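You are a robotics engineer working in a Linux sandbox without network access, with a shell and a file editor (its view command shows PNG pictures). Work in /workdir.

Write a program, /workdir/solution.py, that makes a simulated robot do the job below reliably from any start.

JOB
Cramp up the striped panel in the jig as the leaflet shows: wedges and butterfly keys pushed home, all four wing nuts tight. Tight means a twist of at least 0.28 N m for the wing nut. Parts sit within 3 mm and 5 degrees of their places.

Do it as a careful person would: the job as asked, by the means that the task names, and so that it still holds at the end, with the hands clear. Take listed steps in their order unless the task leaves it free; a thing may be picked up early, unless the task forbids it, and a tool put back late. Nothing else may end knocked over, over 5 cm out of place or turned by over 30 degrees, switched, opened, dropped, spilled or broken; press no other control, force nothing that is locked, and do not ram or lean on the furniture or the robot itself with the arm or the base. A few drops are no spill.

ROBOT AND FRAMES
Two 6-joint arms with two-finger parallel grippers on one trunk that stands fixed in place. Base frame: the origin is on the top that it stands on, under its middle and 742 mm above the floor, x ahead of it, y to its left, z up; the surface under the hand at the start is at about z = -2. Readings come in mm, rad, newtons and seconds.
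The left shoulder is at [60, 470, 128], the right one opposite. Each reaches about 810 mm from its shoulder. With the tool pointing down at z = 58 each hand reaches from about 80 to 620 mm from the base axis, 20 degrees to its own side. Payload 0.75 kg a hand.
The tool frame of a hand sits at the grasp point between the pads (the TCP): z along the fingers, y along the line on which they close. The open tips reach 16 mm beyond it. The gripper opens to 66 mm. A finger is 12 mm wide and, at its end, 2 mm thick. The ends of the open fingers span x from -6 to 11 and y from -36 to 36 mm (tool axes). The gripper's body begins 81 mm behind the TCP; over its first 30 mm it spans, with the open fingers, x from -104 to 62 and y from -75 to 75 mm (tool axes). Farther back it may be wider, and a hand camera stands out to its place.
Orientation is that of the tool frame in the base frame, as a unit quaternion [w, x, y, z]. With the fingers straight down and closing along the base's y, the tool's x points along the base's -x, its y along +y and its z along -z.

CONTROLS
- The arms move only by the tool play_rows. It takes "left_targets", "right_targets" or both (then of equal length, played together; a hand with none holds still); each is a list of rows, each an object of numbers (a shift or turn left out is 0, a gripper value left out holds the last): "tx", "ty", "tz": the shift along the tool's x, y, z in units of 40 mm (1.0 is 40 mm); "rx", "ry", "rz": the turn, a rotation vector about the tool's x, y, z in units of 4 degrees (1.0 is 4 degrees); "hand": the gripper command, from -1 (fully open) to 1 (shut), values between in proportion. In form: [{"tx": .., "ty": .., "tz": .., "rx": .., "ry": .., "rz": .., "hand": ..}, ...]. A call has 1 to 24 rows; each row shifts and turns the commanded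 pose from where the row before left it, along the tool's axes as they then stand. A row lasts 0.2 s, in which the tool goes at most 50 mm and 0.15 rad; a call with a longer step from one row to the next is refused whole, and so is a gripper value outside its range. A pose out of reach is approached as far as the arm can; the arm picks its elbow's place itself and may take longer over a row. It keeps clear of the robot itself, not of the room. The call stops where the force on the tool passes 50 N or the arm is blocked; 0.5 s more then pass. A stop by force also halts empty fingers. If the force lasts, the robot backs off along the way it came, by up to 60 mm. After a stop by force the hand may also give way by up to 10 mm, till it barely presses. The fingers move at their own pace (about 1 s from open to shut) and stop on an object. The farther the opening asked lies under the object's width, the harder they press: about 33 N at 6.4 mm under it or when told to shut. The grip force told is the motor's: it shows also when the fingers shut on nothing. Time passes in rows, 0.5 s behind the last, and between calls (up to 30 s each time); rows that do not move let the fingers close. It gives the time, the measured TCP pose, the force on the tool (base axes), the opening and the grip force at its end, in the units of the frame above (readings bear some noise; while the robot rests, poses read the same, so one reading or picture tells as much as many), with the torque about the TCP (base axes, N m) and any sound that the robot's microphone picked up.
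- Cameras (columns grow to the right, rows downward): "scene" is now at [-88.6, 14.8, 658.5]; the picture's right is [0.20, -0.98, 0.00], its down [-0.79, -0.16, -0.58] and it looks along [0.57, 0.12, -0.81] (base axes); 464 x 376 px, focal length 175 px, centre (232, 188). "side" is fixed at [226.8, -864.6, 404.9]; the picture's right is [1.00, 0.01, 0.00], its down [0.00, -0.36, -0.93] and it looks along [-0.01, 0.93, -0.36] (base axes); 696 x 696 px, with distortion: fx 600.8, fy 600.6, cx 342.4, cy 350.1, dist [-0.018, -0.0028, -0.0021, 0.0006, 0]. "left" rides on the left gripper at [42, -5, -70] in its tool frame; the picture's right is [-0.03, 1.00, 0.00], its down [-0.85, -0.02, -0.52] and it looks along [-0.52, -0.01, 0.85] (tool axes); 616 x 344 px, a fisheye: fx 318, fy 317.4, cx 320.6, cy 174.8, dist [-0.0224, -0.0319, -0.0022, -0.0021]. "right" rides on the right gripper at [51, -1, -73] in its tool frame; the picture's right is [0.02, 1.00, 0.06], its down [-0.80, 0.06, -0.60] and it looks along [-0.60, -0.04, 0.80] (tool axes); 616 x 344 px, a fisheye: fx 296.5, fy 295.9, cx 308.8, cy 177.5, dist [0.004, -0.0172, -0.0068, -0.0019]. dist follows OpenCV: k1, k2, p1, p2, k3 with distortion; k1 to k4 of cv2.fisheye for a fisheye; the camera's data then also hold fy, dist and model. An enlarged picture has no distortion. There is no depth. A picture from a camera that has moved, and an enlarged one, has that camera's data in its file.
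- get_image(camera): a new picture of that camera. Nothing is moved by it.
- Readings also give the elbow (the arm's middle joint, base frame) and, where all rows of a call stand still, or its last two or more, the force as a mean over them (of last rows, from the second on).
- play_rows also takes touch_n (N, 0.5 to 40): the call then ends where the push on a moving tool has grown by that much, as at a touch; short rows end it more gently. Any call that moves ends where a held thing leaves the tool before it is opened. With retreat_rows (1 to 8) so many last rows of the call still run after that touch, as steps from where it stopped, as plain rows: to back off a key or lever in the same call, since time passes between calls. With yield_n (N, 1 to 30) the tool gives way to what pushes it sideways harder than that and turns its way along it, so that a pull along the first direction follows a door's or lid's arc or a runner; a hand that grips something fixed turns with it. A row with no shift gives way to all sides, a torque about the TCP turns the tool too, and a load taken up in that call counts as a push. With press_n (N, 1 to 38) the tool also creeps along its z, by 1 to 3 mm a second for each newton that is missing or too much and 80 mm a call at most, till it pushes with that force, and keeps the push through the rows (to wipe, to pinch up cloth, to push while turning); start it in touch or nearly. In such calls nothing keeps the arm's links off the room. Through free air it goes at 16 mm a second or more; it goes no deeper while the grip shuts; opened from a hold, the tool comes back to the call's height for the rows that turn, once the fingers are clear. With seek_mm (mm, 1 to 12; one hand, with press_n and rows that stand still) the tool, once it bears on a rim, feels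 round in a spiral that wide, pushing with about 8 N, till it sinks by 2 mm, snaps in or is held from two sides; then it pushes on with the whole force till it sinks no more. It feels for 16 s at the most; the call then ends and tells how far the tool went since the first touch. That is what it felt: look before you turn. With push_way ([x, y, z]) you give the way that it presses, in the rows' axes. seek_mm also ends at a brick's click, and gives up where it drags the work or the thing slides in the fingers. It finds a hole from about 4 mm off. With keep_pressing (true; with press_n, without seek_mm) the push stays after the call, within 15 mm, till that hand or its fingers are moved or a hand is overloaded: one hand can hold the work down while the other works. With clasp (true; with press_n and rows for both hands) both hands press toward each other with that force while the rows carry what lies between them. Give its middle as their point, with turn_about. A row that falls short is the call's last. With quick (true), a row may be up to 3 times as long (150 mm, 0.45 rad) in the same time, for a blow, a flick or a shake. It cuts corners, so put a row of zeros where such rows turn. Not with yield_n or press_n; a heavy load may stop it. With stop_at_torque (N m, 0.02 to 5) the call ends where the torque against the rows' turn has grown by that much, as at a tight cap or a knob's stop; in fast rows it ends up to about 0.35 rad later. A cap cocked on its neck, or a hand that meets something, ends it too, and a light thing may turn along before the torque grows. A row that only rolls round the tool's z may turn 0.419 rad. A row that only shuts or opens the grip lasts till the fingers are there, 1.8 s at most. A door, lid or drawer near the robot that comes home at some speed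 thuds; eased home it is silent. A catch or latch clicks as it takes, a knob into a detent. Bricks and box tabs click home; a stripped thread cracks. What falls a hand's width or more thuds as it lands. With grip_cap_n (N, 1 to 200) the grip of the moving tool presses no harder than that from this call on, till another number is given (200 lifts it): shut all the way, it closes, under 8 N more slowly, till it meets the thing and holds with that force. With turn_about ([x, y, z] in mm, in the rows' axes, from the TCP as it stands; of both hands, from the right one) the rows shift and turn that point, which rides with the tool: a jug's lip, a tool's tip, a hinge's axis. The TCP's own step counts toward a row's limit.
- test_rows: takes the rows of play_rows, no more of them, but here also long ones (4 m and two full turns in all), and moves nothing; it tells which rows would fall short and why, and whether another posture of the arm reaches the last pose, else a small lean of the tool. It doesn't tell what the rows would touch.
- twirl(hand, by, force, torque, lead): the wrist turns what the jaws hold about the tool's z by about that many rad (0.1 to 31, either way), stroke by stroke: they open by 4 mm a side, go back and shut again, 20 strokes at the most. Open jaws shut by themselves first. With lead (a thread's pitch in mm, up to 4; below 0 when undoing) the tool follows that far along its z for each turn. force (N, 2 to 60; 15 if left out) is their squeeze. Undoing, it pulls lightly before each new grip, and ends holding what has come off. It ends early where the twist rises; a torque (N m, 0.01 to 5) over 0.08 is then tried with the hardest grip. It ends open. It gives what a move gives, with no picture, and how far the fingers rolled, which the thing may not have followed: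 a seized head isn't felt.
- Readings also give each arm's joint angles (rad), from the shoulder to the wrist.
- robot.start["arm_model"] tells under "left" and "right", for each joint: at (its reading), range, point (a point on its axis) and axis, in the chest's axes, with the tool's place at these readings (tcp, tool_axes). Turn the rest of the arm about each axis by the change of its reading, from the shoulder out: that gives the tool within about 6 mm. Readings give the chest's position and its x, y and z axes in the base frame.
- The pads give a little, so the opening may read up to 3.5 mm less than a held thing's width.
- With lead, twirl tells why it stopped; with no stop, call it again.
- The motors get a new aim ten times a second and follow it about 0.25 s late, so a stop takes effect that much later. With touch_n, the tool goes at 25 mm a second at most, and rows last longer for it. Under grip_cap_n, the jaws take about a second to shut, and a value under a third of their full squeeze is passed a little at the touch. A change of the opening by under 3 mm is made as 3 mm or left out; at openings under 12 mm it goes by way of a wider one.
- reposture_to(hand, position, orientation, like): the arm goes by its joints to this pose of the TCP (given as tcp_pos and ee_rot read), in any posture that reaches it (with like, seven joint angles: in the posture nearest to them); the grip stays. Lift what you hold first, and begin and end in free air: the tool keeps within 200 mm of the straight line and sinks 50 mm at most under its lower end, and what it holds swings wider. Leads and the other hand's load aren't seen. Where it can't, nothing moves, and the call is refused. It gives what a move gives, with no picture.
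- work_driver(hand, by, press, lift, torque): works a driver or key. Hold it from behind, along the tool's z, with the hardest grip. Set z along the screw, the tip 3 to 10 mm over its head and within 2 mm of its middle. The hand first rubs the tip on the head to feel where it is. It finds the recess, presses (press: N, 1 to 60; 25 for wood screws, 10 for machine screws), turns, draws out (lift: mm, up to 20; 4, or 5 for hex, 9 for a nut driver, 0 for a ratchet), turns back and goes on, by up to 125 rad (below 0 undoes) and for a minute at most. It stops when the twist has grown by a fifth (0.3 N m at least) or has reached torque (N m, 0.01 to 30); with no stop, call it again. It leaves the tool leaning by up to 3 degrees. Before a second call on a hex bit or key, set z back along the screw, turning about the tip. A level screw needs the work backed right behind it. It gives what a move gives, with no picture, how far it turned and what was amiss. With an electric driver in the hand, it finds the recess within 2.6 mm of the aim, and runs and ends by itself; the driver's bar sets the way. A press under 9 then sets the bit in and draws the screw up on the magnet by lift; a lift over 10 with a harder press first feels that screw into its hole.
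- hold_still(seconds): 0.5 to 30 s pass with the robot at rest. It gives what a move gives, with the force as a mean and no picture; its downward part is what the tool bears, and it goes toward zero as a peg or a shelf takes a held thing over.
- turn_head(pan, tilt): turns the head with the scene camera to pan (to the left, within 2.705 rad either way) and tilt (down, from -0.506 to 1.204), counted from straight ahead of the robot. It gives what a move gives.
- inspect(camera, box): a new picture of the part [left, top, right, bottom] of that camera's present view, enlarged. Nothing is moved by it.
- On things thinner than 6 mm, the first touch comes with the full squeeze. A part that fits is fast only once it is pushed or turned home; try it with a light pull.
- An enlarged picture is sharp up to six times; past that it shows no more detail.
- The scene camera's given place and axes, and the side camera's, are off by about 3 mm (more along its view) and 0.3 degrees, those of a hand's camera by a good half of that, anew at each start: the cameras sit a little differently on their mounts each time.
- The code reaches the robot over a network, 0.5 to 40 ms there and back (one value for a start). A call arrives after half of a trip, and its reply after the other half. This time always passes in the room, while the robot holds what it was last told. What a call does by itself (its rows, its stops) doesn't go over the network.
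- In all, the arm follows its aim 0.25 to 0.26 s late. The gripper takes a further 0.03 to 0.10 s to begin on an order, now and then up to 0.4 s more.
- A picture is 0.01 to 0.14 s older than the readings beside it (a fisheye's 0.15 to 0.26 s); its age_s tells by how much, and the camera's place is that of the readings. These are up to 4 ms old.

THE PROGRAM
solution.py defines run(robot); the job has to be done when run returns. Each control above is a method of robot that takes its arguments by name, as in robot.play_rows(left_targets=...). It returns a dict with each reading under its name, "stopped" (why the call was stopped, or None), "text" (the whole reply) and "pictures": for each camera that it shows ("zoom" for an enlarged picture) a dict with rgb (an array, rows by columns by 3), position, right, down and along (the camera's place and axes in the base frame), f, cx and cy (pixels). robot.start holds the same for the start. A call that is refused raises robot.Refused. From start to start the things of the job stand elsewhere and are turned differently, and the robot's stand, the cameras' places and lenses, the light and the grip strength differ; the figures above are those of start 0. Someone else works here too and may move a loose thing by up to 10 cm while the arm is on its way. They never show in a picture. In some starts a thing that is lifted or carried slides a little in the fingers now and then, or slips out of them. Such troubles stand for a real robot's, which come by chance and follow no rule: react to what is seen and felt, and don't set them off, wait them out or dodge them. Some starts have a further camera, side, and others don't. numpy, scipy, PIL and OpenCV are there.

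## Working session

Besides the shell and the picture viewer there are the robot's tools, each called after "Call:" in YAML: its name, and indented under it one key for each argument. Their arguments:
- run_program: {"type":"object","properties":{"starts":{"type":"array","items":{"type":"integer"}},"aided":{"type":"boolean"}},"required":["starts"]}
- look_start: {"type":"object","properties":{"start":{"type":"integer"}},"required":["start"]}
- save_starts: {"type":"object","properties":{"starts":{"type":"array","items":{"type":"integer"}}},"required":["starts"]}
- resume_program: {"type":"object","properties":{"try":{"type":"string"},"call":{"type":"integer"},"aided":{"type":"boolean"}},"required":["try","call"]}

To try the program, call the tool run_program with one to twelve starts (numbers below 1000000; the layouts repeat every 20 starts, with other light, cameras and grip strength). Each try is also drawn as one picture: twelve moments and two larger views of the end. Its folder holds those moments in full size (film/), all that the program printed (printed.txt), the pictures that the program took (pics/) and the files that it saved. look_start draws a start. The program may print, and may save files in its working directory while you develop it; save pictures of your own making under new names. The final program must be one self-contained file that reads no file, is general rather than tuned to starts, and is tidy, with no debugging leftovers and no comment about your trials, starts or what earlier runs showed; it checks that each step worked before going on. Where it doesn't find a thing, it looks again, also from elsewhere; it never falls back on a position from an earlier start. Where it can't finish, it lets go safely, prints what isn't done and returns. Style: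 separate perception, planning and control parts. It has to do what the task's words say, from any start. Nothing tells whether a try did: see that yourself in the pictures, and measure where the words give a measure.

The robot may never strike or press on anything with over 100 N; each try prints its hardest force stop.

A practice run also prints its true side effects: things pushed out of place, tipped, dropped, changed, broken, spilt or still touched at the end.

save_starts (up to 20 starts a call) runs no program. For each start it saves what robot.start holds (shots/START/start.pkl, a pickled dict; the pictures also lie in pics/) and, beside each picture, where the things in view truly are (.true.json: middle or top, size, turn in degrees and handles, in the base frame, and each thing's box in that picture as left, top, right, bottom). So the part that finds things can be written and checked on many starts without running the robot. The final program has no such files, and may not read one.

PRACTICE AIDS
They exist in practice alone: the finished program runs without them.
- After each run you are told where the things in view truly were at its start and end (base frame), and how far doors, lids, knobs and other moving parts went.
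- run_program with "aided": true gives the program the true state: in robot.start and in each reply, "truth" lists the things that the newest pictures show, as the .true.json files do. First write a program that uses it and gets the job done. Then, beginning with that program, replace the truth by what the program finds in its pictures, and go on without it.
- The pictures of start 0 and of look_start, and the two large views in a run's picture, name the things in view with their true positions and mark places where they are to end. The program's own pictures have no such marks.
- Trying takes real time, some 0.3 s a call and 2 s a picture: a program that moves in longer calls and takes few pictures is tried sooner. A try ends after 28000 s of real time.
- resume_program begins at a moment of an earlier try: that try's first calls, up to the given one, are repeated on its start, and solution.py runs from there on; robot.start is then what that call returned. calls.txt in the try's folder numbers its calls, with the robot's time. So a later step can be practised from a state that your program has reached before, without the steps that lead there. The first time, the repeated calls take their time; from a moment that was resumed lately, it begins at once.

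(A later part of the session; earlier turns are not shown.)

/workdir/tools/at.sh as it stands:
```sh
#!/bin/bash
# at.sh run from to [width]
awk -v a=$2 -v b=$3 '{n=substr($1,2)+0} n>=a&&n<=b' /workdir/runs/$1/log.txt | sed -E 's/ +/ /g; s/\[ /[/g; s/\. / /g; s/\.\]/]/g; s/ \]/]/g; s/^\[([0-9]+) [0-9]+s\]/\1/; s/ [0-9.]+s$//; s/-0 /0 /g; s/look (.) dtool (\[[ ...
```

```bash
cd /workdir && tools/at.sh 036_start115 795 900 200; echo; tools/at.sh 036_start103 800 845 200
```

```text
804 way r [[465, -202, 73]]
806 r [-0.4 -1 0.2 -0.1 0.1 0] jig 0.77/528
807 SEEK nut [460 -203 56] 1 (array([461.4, -202 , 6.3]), array([0.32, 0.95, 0]), (0.7678996571677249, 102))
807 HOP nut [296 -498 8] [0 0 1] right cost 0 w 40 leans [25, 25] to [444 -2 90] True
807 way r [[464, -203, 120], [305, -500, 120], [305, -500, 78]]
809 r [0.1 0.6 -0.7 0.1 -0.1 0.1] jig 0.00/0 nut 0.91/101 [0.2 0.1 0 0 0 -0] injig [9.9 -383.5 9.8 0 0 -96]
810 settle 1 True [0.3 -0.6 -0.8] [-0.3 0 0.1] bend 1.94
811 r [0 0.4 -0.3 0 0 -0] jig 0.00/0 nut 0.85/131 [0 -0.1 0 0 0 0] injig [9.8 -383.6 9.8 0 0 -96]
812 settle 1 True [-0.5 -0.1 -0.2] [0.1 0.1 0.7] bend 1.97
813 gap 0 -> 38.5 31.6 N
815 r [-0.1 0.4 -0.2 0 0 0] jig 0.00/0 held 0.84/144 [0 -0.1 -0.2 0 0.3 0.6] injig [7.8 -383.6 38.5 -0.4 0.1 -95.9]
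815 way r [[303, -500, 120], [437, -8, 134]]
819 r [-0.7 0.2 0.3 0 0 0] jig 0.71/236 held 0.76/145 [0.1 -0.8 0.2 -0.3 0.3 0] injig [107.8 111.9 114.8 -0.9 -0.9 136.6]
820 settle 1 True [0.1 -0.5 1.6] [-0.2 0.3 0.3] bend 0.94
821 r [0.4 0.2 0.2 0 0 0] jig 0.71/242 held 0.78/142 [-0.1 0.9 -0.6 0.2 -0.1 -0] injig [106.1 111 97.3 0 -0.2 136.2]
824 settle 3 True [-0.1 -0.2 -0.6] [0 -0.1 -0] bend 0.94
825 r [-0.1 0 0.1 0 0 0] jig 0.71/248 held 0.84/151 [0.2 -2.3 0.5 -8.4 -0.2 0.2] injig [107.3 113.5 93.6 -3.7 -9.9 136.5]
832 settle 7 False [0.5 2.3 1.4] [0.5 0.3 0.3] bend 0.68
833 r [-0.2 -0.7 -0.2 0 0 -0] jig 0.71/255 held 0.88/155 [-0.3 -2.2 0.1 -8.1 0.1 -0.3] injig [107.3 116 95.5 -3.5 -10.2 135.8]
840 settle 7 False [0.4 -0.4 -3.4] [0.1 -0.2 0.2] bend 0.29
841 bear [0 0 -4] off [0.2 -0.4 1.5] [-0.1 0.2 0.1] F [2.5 3.5 1.8] gap 38.5
841 TROUBLE the right arm would be at full stretch
842 bear [0 0 4] off [2.7 1.1 13.3] [0.1 1.6 0.1] F [-1.7 -4.1 -6.4] gap 38.5
843 way r [[379, -334, 120], [379, -334, 54]]
847 r [0.4 1.2 -0.9 -0.1 0.1 -0] jig 0.81/426 held 0.88/158 [0.2 0.4 -0.7 0.1 0.1 0.3] injig [76.5 -208.2 35.4 0 0.4 -179.3]
848 settle 1 True [0.1 0.2 0.4] [-0.1 -0.1 -0.2] bend 1.92
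849 bear [0 0 -3] off [-1 -1 -0.3] [-0.1 -0.3 0.3] F [0.4 0 6.7] gap 38.5
850 gap 45.5 -> 45.5 0.0 N
851 way r [[320, -495, 290]]
865 HOP nut [379 -327 -2] [0 0 1] right cost 0 w 40 leans [25, 25] to [444 -2 90] True
865 way r [[378, -337, 67]]
867 r [1.2 2.5 -1.6 -0.2 0 -0.1] jig 0.83/427 nut 0.89/101 [-0.2 -0.3 0 0 0 -0.1] injig [74.2 -208.9 0 0 0 179.9]
868 settle 1 True [-1.3 -0.1 -0.8] [-0.1 0 0.3] bend 2.01
869 r [0.3 0.6 -0.7 0 0.1 -0] jig 0.72/310 nut 0.86/131 [0 0.1 0 0 0 -0.2] injig [74.2 -209 0 0 0 179.7]
870 settle 1 True [0 -0.7 -0] [-0.2 -0.2 0.6] bend 2.03
871 gap 0 -> 38.3 32.1 N
873 r [0.9 1 -0.2 -0.2 0 0] jig 0.80/587 held 0.84/139 [-0.1 0.1 -0.1 0 0.4 0.5] injig [72.4 -208.4 26.8 -0.5 -0.4 -179.7]
873 way r [[377, -336, 150], [436, -9, 150], [436, -9, 134]]
878 r [-0.3 0.2 0.5 0 0 -0] jig 0.72/231 held 0.79/152 [0.2 -0.1 1.6 0.2 -0.3 0.1] injig [107 111.8 117.6 -0.2 -0.6 136.3]
885 settle 7 False [-0.5 -0.1 0.9] [-0.2 0.1 0.1] bend 0.95
886 r [-0.3 0.3 0.2 0 -0.1 -0] jig 0.68/251 held 0.80/157 [-0.7 -1.4 0.6 -0.7 0.4 0.1] injig [107 112.1 97.5 -0.9 -0.7 136.3]
887 settle 1 True [0.4 0.2 -0.1] [-0.4 0.4 -0.2] bend 0.95
888 r [0.3 -0.1 0.2 0 0 0] jig 0.72/252 held 0.81/155 [0.9 1.6 -1 0.4 -0.2 0] injig [104.8 112 92.9 -0.3 0.1 136.3]
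889 settle 1 True [-0.1 -0.3 -0.9] [-0.5 0.2 -0] bend 0.95
890 bear [0 0 -4] off [-0.6 0.2 1.1] [0 0 -0.3] F [0.4 1.2 9.3] gap 38.3
891 bear [0 0 -4] off [0.3 0.7 0.7] [0.4 0.2 -0.5] F [-7 -13.3 1.6] gap 38.2
892 bear [0 0 4] off [-0.1 0 -2.9] [-0.1 -0.2 -0.3] F [-3.8 -6.9 -12.7] gap 38.2
893 bear [0 0 -1] off [0 0.1 -0] [0.1 0.3 -0.2] F [9.6 18.5 4.3] gap 38.2
894 gap 45.2 -> 45.2 0.1 N
896 r [-3.4 2.1 4.4 -0.5 -0.4 -0] jig 0.72/363 nut 0.86/119 [-0.4 0.3 -0.1 -0.1 -0.2 0.1] injig [105.8 111.6 90.7 0.1 -0.3 97.4]
896 CHECK nut [-0.2 -0.4 8.4] 0.3
896 STEP 23 <lambda> [('nut', array([-106., 112]))] real 1841
896 HOP nut [252 -482 8] [0 0 1] right cost 0 w 40 leans [6, 6] to [228 20 90] True
896 way r [[432, -3, 150], [252, -477, 150], [252, -477, 80]]
899 r [-1 0.3 0.5 0.1 0 -0] jig 0.76/396 nut 0.87/111 [-0.5 1 0 0 0 0.1] injig [-34.6 -371.5 9.9 0 0 -0.4]
900 settle 1 True [-1.4 -0.6 -0] [-0.1 0.1 -0] bend 2.38

804 HOP nut [393 -425 8] [0 0 1] right cost 0 w 39 leans [25, 25] to [442 20 88] True
804 way r [[403, -423, 77]]
806 r [-0.1 0.4 0.1 -0.2 0 -0.1] jig 0.00/0 nut 0.51/101 [-7.7 -5.9 0 0 0 -0.7] injig [94.8 -342 9.7 0 0 108.2]
807 settle 1 True [-0.3 0.9 0.9] [0.2 0 -0.4] bend 1.5
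808 r [0.2 0 -0.1 -0.1 -0.1 -0] jig 0.00/0 nut 0.47/123 [1 -0.3 0 0 0 -0.1] injig [94.7 -340.9 9.7 0 0 108.1]
809 settle 1 True [0 -0.9 -0.6] [-0.2 0.2 -0] bend 1.52
810 gap 0 -> 37.4 33.1 N
812 r [-0.2 -0.1 -0.2 -0.1 0 -0] jig 0.00/0 held 0.87/121 [0.3 -0.2 -9.1 -0.3 -0.1 0.2] injig [93.6 -342.6 30.2 0.2 0 108.2]
812 way r [[409, -430, 120], [434, 15, 140]]
815 r [0.5 0 -0.3 0 0 0] jig 0.71/137 held 0.84/122 [-0.2 -0.1 -0.7 0.1 -0.1 0.1] injig [105.7 118.7 117.4 1.1 -0.8 -49.8]
817 settle 2 True [-0.1 -0.1 -0.4] [0.5 0.1 -0.2] bend 0.81
818 r [-0.3 0.1 0.1 0 0 0] jig 0.72/183 held 0.88/120 [-0.2 0.3 0 -0.2 0.1 -0.2] injig [105.9 112.1 95.9 0.2 0.5 -50]
825 settle 7 False [-0.2 -0.4 -1.7] [0.3 -0.1 0.1] bend 0.82
826 r [0.3 -0.1 0.1 0 0 -0] jig 0.72/179 held 0.87/119 [-0.1 0.5 -0.2 2.6 0.9 0.3] injig [106.3 112.3 92.2 2.8 0 -49.8]
828 settle 2 True [-0.1 -0.1 0.9] [0.9 0.2 0.2] bend 0.73
829 r [0 -0.1 0 0 0 0] jig 0.73/177 held 0.80/114 [-0.1 -0.4 -0.1 -0.2 0.1 0.1] injig [105.5 112 94.9 0.5 1 -50]
836 settle 7 False [0.3 -0.1 1.5] [0.8 0.1 0] bend 0.73
837 bear [0 0 -4] off [-1 -0.6 1.6] [0.3 0.2 0.3] F [5.3 6.8 11.3] gap 37.4
837 TROUBLE the right arm would be at full stretch
838 bear [0 0 4] off [1.6 1.2 5.5] [0.1 1.1 0.3] F [8.5 11.3 -0.6] gap 37.4
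839 way r [[379, -314, 120], [379, -314, 62]]
843 r [0.2 -1.1 0.2 -0.2 0.1 0.1] jig 0.82/582 held 0.85/130 [0.2 1.4 6.6 1.7 -0.7 0.3] injig [63.9 -218.1 44.3 1.8 -1.2 -0.2]
844 settle 1 True [-0.1 0.5 0.6] [0 -0.1 0] bend 1.98
845 bear [0 0 -3] off [-1.3 -0.3 -0.8] [0.4 -0.2 0] F [0.8 1.3 6.2] gap 37.2
```

```bash
cd /workdir && cat tools/p.py; python tools/p.py 036_start115 820 840; python tools/p.py 036_start115 878 889;  python tools/p.py 036_start103 816 836
```

```text
"""p.py RUN a b : per play: read tcp, aim - read, force"""
import sys,pickle
sys.path.insert(0,'/workdir/src')
from f_arm import *
np.set_printoptions(precision=1,suppress=True,linewidth=200)
S=pickle.load(open('/workdir/shots/0/start.pkl','rb'))
K={s:Kinematics(S['arm_model'][s],np.round(S['chest position'])) for s in('left','right')}
def load(run): return pickle.load(open(f'/workdir/runs/{run}/data.pkl','rb'))
if __name__=='__main__':
  D=load(sys.argv[1]); rs=list(map(int,sys.argv[2:]))
  for a,b in zip(rs[::2],rs[1::2]):
    for d in D:
        if d[0]=='play' and a<=d[1]<=b:
            k=K[d[2]];T=k.tool(d[6]);A=k.tool(d[5][-1])
            print(d[1],d[2][0],len(d[5]),'tcp',T[:3,3],'moved',T[:3,3]-k.tool(d[3])[:3,3],'lead',A[:3,3]-T[:3,3],'dq',((d[5][-1]-d[6])*1000).round().astype(int),'F',d[7],'gap',d[9])
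    print()
820 r 5 tcp [434.   -0.7 123.3] moved [ -1.8  -0.  -17.5] lead [  1.2  -2.  -11.5] dq [-6 17  2  8  0 -3] F [1. 2. 4.] gap 38.5
822 r 2 tcp [433.2  -0.8 118. ] moved [-0.8 -0.1 -5.3] lead [ 1.1  0.6 -5.6] dq [ -1   9   2   0 -10   4] F [-4.9 -5.2 -0.1] gap 38.5
823 r 2 tcp [434.3  -0.2 119.1] moved [1.  0.5 1.1] lead [ 0.7 -0.2 -3.2] dq [-1  4  3  0 -5  0] F [-2.9 -4.3  0. ] gap 38.5
824 r 2 tcp [434.1   0.1 119.1] moved [-0.2  0.4  0. ] lead [ 0.5 -0.1 -2.8] dq [-2  3  3  2 -5 -5] F [-6.9 -8.8 -2.4] gap 38.5
826 r 7 tcp [436.5   0.4 121.4] moved [2.5 0.3 2.3] lead [ 2.4 -1.8 -6. ] dq [-5 12 -3  0  2 -5] F [-11.4 -14.4  -3.1] gap 38.5
827 r 2 tcp [436.6  -1.8 118.6] moved [ 0.  -2.3 -2.8] lead [ 0.8  0.6 -5. ] dq [ 1  9 -1 -4 -4  3] F [-10.4 -14.9  -3.6] gap 38.5
828 r 2 tcp [437.1   1.6 121.8] moved [0.6 3.4 3.3] lead [ 0.5 -1.9  6.6] dq [ -2 -11  -2  -1   8   0] F [ 5.7  8.1 -1.5] gap 38.5
829 r 4 tcp [437.   -0.9 121.4] moved [-0.1 -2.5 -0.4] lead [ 0.4 -0.2 -7.9] dq [-1 14 -2  0  1 -3] F [-3.8 -4.   1.3] gap 38.5
830 r 2 tcp [437.   -1.5 120. ] moved [-0.1 -0.6 -1.5] lead [ 0.2  0.7 -6.5] dq [-1 12 -3  3 -1  1] F [-7.2 -8.4 -1.3] gap 38.5
831 r 2 tcp [436.5  -1.3 120.5] moved [-0.4  0.2  0.5] lead [ 1.2  1.  -1.8] dq [-2  4  0  4 -8 -4] F [-10.3 -13.6  -4.3] gap 38.5
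832 r 2 tcp [437.1   1.5 121.3] moved [0.6 2.8 0.8] lead [ 0.5 -1.8 -2. ] dq [-1  4 -2 -3  7  2] F [2.6 5.4 1.3] gap 38.5
834 r 7 tcp [438.5  -1.4 118. ] moved [ 1.4 -2.9 -3.3] lead [ 2.4 -0.7 -3.1] dq [ -5  21 -31   4  17  -6] F [ -9.6 -10.9  -4.9] gap 38.5
835 r 2 tcp [438.9  -0.8 127.9] moved [0.4 0.6 9.9] lead [0.4 0.  0.7] dq [ -2 -18  32   4 -24   3] F [6.9 9.8 2.8] gap 38.5
836 r 4 tcp [438.1  -1.7 117.6] moved [ -0.9  -0.9 -10.3] lead [ 0.7  0.4 -3.3] dq [ -1  17 -23   1  12  -3] F [-11.7 -15.9  -1.4] gap 38.5
837 r 2 tcp [438.7  -1.  117.3] moved [ 0.6  0.7 -0.2] lead [ 0.5  0.3 11.2] dq [  0 -14  -9  -2   4   2] F [-1.   0.3 -4.5] gap 38.5
838 r 2 tcp [437.8  -2.5 121.9] moved [-0.9 -1.5  4.6] lead [1.  1.2 6.4] dq [ -1 -18  16   3 -19   4] F [-4.2 -6.2 -4.9] gap 38.5
839 r 2 tcp [438.8  -1.2 116.8] moved [ 0.9  1.3 -5.2] lead [ 0.4  0.2 -3.4] dq [ -2  13 -14   4   8  -1] F [-7.4 -9.9  1.2] gap 38.5
840 r 2 tcp [438.8  -1.1 116.9] moved [0.  0.  0.1] lead [ 0.3  0.3 11.4] dq [ -1 -18  -2   3   0  -8] F [ 3.2  3.6 -2.4] gap 38.5

879 r 5 tcp [431.8  -0.2 120.6] moved [ -2.5   1.1 -21.4] lead [ -1.4   0.1 -10.2] dq [ 3 14  6 -3 -4  2] F [2.1 3.1 4.6] gap 38.2
880 r 2 tcp [431.4  -1.  120.2] moved [-0.4 -0.9 -0.4] lead [ 0.9  1.  -2. ] dq [  1   4   2  -8 -10   1] F [ -7.7 -10.7  -3.1] gap 38.2
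881 r 2 tcp [434.4  -0.5 121.8] moved [2.9 0.5 1.6] lead [-2.   0.2 -3.6] dq [ 1  4  2  8  3 -2] F [2.6 2.7 2. ] gap 38.2
882 r 2 tcp [431.1  -1.5 119.9] moved [-3.2 -0.9 -1.9] lead [ 0.4  0.7 -2.1] dq [ 1  3  3 -6 -7  7] F [-5.2 -6.7 -1.7] gap 38.2
883 r 4 tcp [434.1   0.6 121.7] moved [3.  2.1 1.8] lead [-1.8 -1.  -3.6] dq [ 2  3  3 -1  7 -1] F [-0.2 -0.5  0.9] gap 38.2
884 r 2 tcp [432.2  -1.4 120.6] moved [-1.9 -2.1 -1.1] lead [-0.8  0.8 -3.1] dq [ 1  4  2  3 -4 -3] F [-2.3 -3.8 -1. ] gap 38.2
885 r 2 tcp [432.6  -0.6 120.9] moved [0.3 0.8 0.3] lead [-0.1  0.3 -2.5] dq [ 1  4  2 -4 -3  3] F [-2.2 -3.4 -0.7] gap 38.2
887 r 2 tcp [432.   -0.4 117. ] moved [-0.5  0.2 -3.9] lead [-1.9 -0.6 -7.7] dq [ 1 10  3  3  4 -4] F [-2.  -3.5  1.3] gap 38.2
889 r 2 tcp [433.   -0.7 117.2] moved [ 1.  -0.3  0.2] lead [-0.5  0.7 -2.5] dq [ 1  3  3  0 -5  3] F [-4.3 -6.8 -1.8] gap 38.2

816 r 5 tcp [428.8  10.5 123.3] moved [  0.4  -9.9 -21.4] lead [1.3 1.4 5.7] dq [-1 -8 -1  3 -9  3] F [ 8.2 11.4 -0.4] gap 37.4
817 r 4 tcp [428.8  13.9 124. ] moved [0.  3.5 0.7] lead [ 0.5 -0.7  1.7] dq [-1 -4  1 -1  0  2] F [ 2.3  4.8 -0.9] gap 37.4
819 r 2 tcp [429.1  13.4 122.6] moved [ 0.3 -0.5 -1.4] lead [ 0.5 -0.5 -8.5] dq [-2 13  3  1 -3  2] F [-0.5 -1.   2.2] gap 37.4
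820 r 2 tcp [429.2  14.6 122.5] moved [ 0.1  1.2 -0.1] lead [ 0.1 -1.  -2.8] dq [-1  4  1  1  3 -5] F [4.3 6.6 2.8] gap 37.4
821 r 2 tcp [427.8  11.8 121. ] moved [-1.4 -2.8 -1.6] lead [ 1.5  0.5 -2.1] dq [ -1   3   2  -3 -10  -1] F [-2.4 -2.7 -1.3] gap 37.4
822 r 2 tcp [428.4  13.7 121.9] moved [0.6 1.9 1. ] lead [ 1.2 -0.6 -3. ] dq [-2  3  4 -2 -6 -1] F [-7.  -9.3 -3.7] gap 37.4
823 r 2 tcp [430.1  15.9 122.9] moved [1.7 2.2 1. ] lead [-0.3 -2.6 -3.6] dq [-1  4  0 -1 12  6] F [4.8 7.9 2.5] gap 37.4
824 r 2 tcp [428.2  13.3 120.2] moved [-1.9 -2.6 -2.7] lead [ 1.1 -0.6 -1.6] dq [-3  4 -2  2  2  2] F [-3.8 -3.9 -3.2] gap 37.2
825 r 2 tcp [428.7  13.6 120.5] moved [0.5 0.3 0.3] lead [ 1.  -0.3  8.2] dq [ -1 -15   3  -2  -5   1] F [ 3.4  6.4 -2.5] gap 37.2
827 r 5 tcp [430.4  13.7 127.1] moved [1.7 0.1 6.5] lead [-0.8  0.6 -9.5] dq [ 1 17 -4  3  3 -6] F [ -9.7 -13.9  -3.6] gap 37.2
828 r 4 tcp [429.1  14.3 123.7] moved [-1.3  0.6 -3.4] lead [ 0.6 -0.7 -7.3] dq [-1 13 -2  0  2 -5] F [1.8 3.3 2.8] gap 37.2
830 r 2 tcp [428.8  13.9 120.6] moved [-0.3 -0.4 -3.1] lead [ 2.1  0.5 -4.2] dq [-1 10 -3 -4 -6 -1] F [-0.8 -0.7  1.5] gap 37.2
831 r 2 tcp [431.1  15.5 125.5] moved [2.3 1.6 4.9] lead [-0.1 -1.   5.7] dq [-1 -9 -2  3  7  1] F [12.2 16.1  1.3] gap 37.2
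832 r 4 tcp [428.5  12.9 124.3] moved [-2.6 -2.6 -1.3] lead [ 1.5  1.1 -8.1] dq [-1 16 -3  0 -7  2] F [-2.6 -2.6  1.6] gap 37.2
833 r 2 tcp [429.2  14.5 119.6] moved [ 0.6  1.6 -4.6] lead [ 1.7 -0.2 -3.1] dq [-2  6 -1 -2 -3  5] F [ -8.4 -12.6  -0.5] gap 37.4
834 r 2 tcp [429.6  14.6 120.8] moved [0.4 0.1 1.2] lead [ 1.4  0.  10.3] dq [ -1 -20   7  -2 -11   2] F [-2.3 -1.4 -5.1] gap 37.4
835 r 2 tcp [430.1  15.6 124.7] moved [0.5 1.  3.9] lead [ 0.6 -1.   6.5] dq [-1 -9 -4 -2  7 -1] F [ 8.6 13.4 -0.6] gap 37.4
836 r 2 tcp [429.7  14.6 124.4] moved [-0.4 -1.  -0.4] lead [ 0.8 -0.8 -8.1] dq [-2 15 -3 -1  3  8] F [0.6 0.8 1.7] gap 37.4
```

```bash
cd /workdir && cat tools/st.py tools/ed.py; grep -h -c SEEK runs/036_*/log.txt; for r in runs/036_*; do echo $r; grep -E "SEEK.*array|GIVEUP" $r/log.txt | sed 's/array//g; s/\([0-9]\.[0-9][0-9]\)[0-9]*/\1/g; s/  */ /g' | cut -c1-150; done
```

```text
"""offline: from st import *; J=load('033_start100',1)"""
import sys,glob,os,io,zlib,base64,pickle
os.makedirs('/tmp/off',exist_ok=True); os.chdir('/tmp/off'); sys.path.insert(0,'/workdir')
import solution as S
from solution import *
class _B:
    n=0;t=0
S.BOT=_B()
def load(run,k):
    f=glob.glob(f'/workdir/runs/{run}/state_{k:02d}_*')[0]
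    J,_,_=S._U(io.BytesIO(zlib.decompress(base64.b64decode(open(f).read())))).load(); S.JOB=J
    J.planner=J.hands.planner=Planner(J.scene,J.hands.arms); return J
def view(run,n):
    d=[d for d in pickle.load(open(f'/workdir/runs/{run}/data.pkl','rb')) if d[0]=='view' and d[1]==n][0][2]
    im=np.ascontiguousarray(cv2.imread(f'/workdir/runs/{run}/v/{n:04d}.jpg')[...,::-1])
    return View(dict(rgb=im,f=d['f'],cx=d['centre'][0]+.5,cy=d['centre'][1]+.5),Frame(d['cam']))
def panos(run): return [d[1] for d in pickle.load(open(f'/workdir/runs/{run}/data.pkl','rb')) if d[0]=='view' and d[2]['tool'] is None]
_FS=[Shape(finger_pieces(s),spacing=0.7) for s in(1,-1)]
@functools.cache
def _views(run): return {d[1]:d[2] for d in pickle.load(open(f'/workdir/runs/{run}/data.pkl','rb')) if d[0]=='view'}
def handview(run,n):
    d=_views(run)[n]; v=view(run,n); v.covers=[Frame(d['tool']@pose((x,s*(d['gap']/2-.5),.5)),None,f) for s,f in zip((1,-1),_FS) for x in(-.6,.8)]
    return v,[Thing(*t) for t in d['things']],apply(d['tool'],FINGERTIP)
def sub(f,*pairs):
    f='/workdir/'+f;s=open(f).read()
    for a,b in pairs:
        assert s.count(a)==1,(f,s.count(a),a);s=s.replace(a,b)
    open(f,'w').write(s)
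def between(f,a,b,new):
    f='/workdir/'+f;s=open(f).read();i=s.index(a);j=s.index(b,i+1) if b else len(s);open(f,'w').write(s[:i]+new+s[j:])
4
4
59
5
12
21
1
13
runs/036_start101
[581 837s] SEEK washer [ 422. -471. 60.] 1 (([ 423.6, -473.5, -2.2]), ([-0.04, -0.24, 0.97]), (0.90, 49))
[681 983s] SEEK washer [ 423. -471. 57.] 1 (([ 423.8, -473.8, -2.8]), ([-0.03, -0.25, 0.97]), (0.90, 48))
[704 1006s] SEEK washer [ 424. -472. 59.] 1 (([ 423.7, -473.7, -2.7]), ([-0.02, -0.24, 0.97]), (0.88, 47))
[724 1026s] SEEK washer [ 425. -472. 59.] 1 (([ 423.6, -473.7, -2.4]), ([-0.01, -0.23, 0.97]), (0.89, 47))
runs/036_start103
[179 260s] SEEK wedge [130. -69. 56.] 1 (([133.9, -67.7, 3.9]), ([0. , 1. , 0.07]), (0.88, 109))
[277 418s] SEEK key [320. 21. 112.] 1 (([319.9, 21. , 63.7]), ([ 0., -0., 1.]), (0.75, 91))
[562 862s] SEEK washer [ 508. -136. 61.] 1 (([ 503.2, -137.2, -1.3]), ([-0.04, -0.21, 0.98]), (0.96, 55))
[764 1120s] SEEK nut [ 399. -472. 69.] 1 (([ 401.8, -472.6, 15.8]), ([-0.32, 0.95, -0. ]), (0.72, 92))
runs/036_start106
[191 266s] SEEK wedge [ 267. -121. 108.] 1 (([ 267.2, -120.1, 54.9]), ([-0. , 1. , 0.07]), (0.86, 92))
[279 402s] SEEK key [342. -47. 100.] 1 (([343.4, -46.8, 60.7]), ([0., 0., 1.]), (0.74, 91))
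runs/036_start113
[173 230s] SEEK wedge [ 397. -356. 69.] 1 (([ 411.7, -358.4, 13.5]), ([-0. , 1. , 0.07]), (0.78, 94))
[282 399s] SEEK key [384. 116. 100.] 1 (([373. , 111.9, 62.6]), ([-0.01, 0. , 1. ]), (0.77, 112))
[522 751s] SEEK washer [ 332. -146. 54.] 1 (([ 332.9, -143. , -2.2]), ([-0.05, -0.31, 0.95]), (0.89, 54))
[678 980s] SEEK washer [ 334. -143. 57.] 1 (([ 334.6, -140.2, -4. ]), ([-0.03, -0.35, 0.94]), (0.87, 55))
[820 1154s] SEEK nut [92. 85. 61.] 1 (([93. , 83.2, 8.7]), ([-0., 0., 1.]), (0.78, 100))
runs/036_start115
[234 334s] SEEK wedge [ 429. -441. 57.] 1 (([ 419. , -443.2, 23.2]), ([-0.11, 0.95, 0.3 ]), (0.76, 167))
[334 499s] SEEK key [434. -14. 97.] 1 (([433.7, -6.2, 56.2]), ([ 0.12, 0.99, -0.05]), (0.59, 75))
[359 551s] SEEK key [432. -5. 94.] 7 (([439.9, 65.5, 14.4]), ([0.67, 0. , 0.74]), (0.63, 121))
[420 652s] SEEK key [354. -78. 112.] 7 (([354.2, -82.8, 57.6]), ([-0.64, -0.01, 0.77]), (0.57, 136))
[664 1024s] SEEK washer [ 511. -180. 55.] 1 (([ 513.7, -179.9, -2.1]), ([ 0.05, -0.37, 0.93]), (0.85, 64))
[807 1246s] SEEK nut [ 460. -203. 56.] 1 (([ 461.4, -202. , 6.3]), ([0.32, 0.95, 0. ]), (0.76, 102))
[996 1542s] SEEK nut [ 457. -212. 59.] 1 (([ 455.9, -203.5, 6.3]), ([0.32, 0.95, 0. ]), (0.51, 65))
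runs/036_start116
[194 272s] SEEK wedge [150. -66. 63.] 1 (([146.5, -65.4, 3.5]), ([-0. , 1. , 0.07]), (0.87, 92))
[317 488s] SEEK key [ 452. -106. 56.] 1 (([ 450.9, -102.9, 9. ]), ([ 1., 0., -0.]), (0.55, 120))
[468 735s] SEEK key [ 454. -105. 58.] 1 (([ 450.6, -103.1, 9. ]), ([1., 0., 0.]), (0.52, 102))
[707 1119s] SEEK bar [ 8. -362. 102.] 1 (([ 9.4, -349.9, 5.2]), ([-0.01, 1. , -0.08]), (0.72, 218))
runs/036_start119
[198 253s] SEEK wedge [ 580. -164. 58.] 1 (([ 503.4, -117.9, 19. ]), ([-0.47, 0.88, -0.02]), (0.62, 93))
runs/036_start120
[45 56s] SEEK key [464. 188. 87.] 1 (([516.9, 219.5, 9.9]), ([0., 0., 1.]), (0.63, 84))
[321 475s] SEEK key [444. 191. 92.] 1 (([531.4, 219.3, 9.9]), ([0., 0., 1.]), (0.42, 58))
[639 913s] SEEK washer [ 296. -245. 58.] 7 (([ 199.1, -226.1, 1.8]), ([ 0.69, -0.07, 0.72]), (0.76, 36))
[666 950s] SEEK washer [ 302. -298. 82.] 7 (([ 184.5, -321.6, 47.5]), ([0.56, 0.22, 0.8 ]), (0.61, 37))
[775 1107s] SEEK washer [ 711. -446. 58.] 1 (([ 706.8, -454.7, 4.8]), ([-0.8 , 0.09, 0.59]), (0.58, 58))
[1112 1504s] SEEK nut [146. -4. 58.] 1 (([142.5, -3.8, 8.9]), ([-0., -0., 1.]), (0.86, 109))
```

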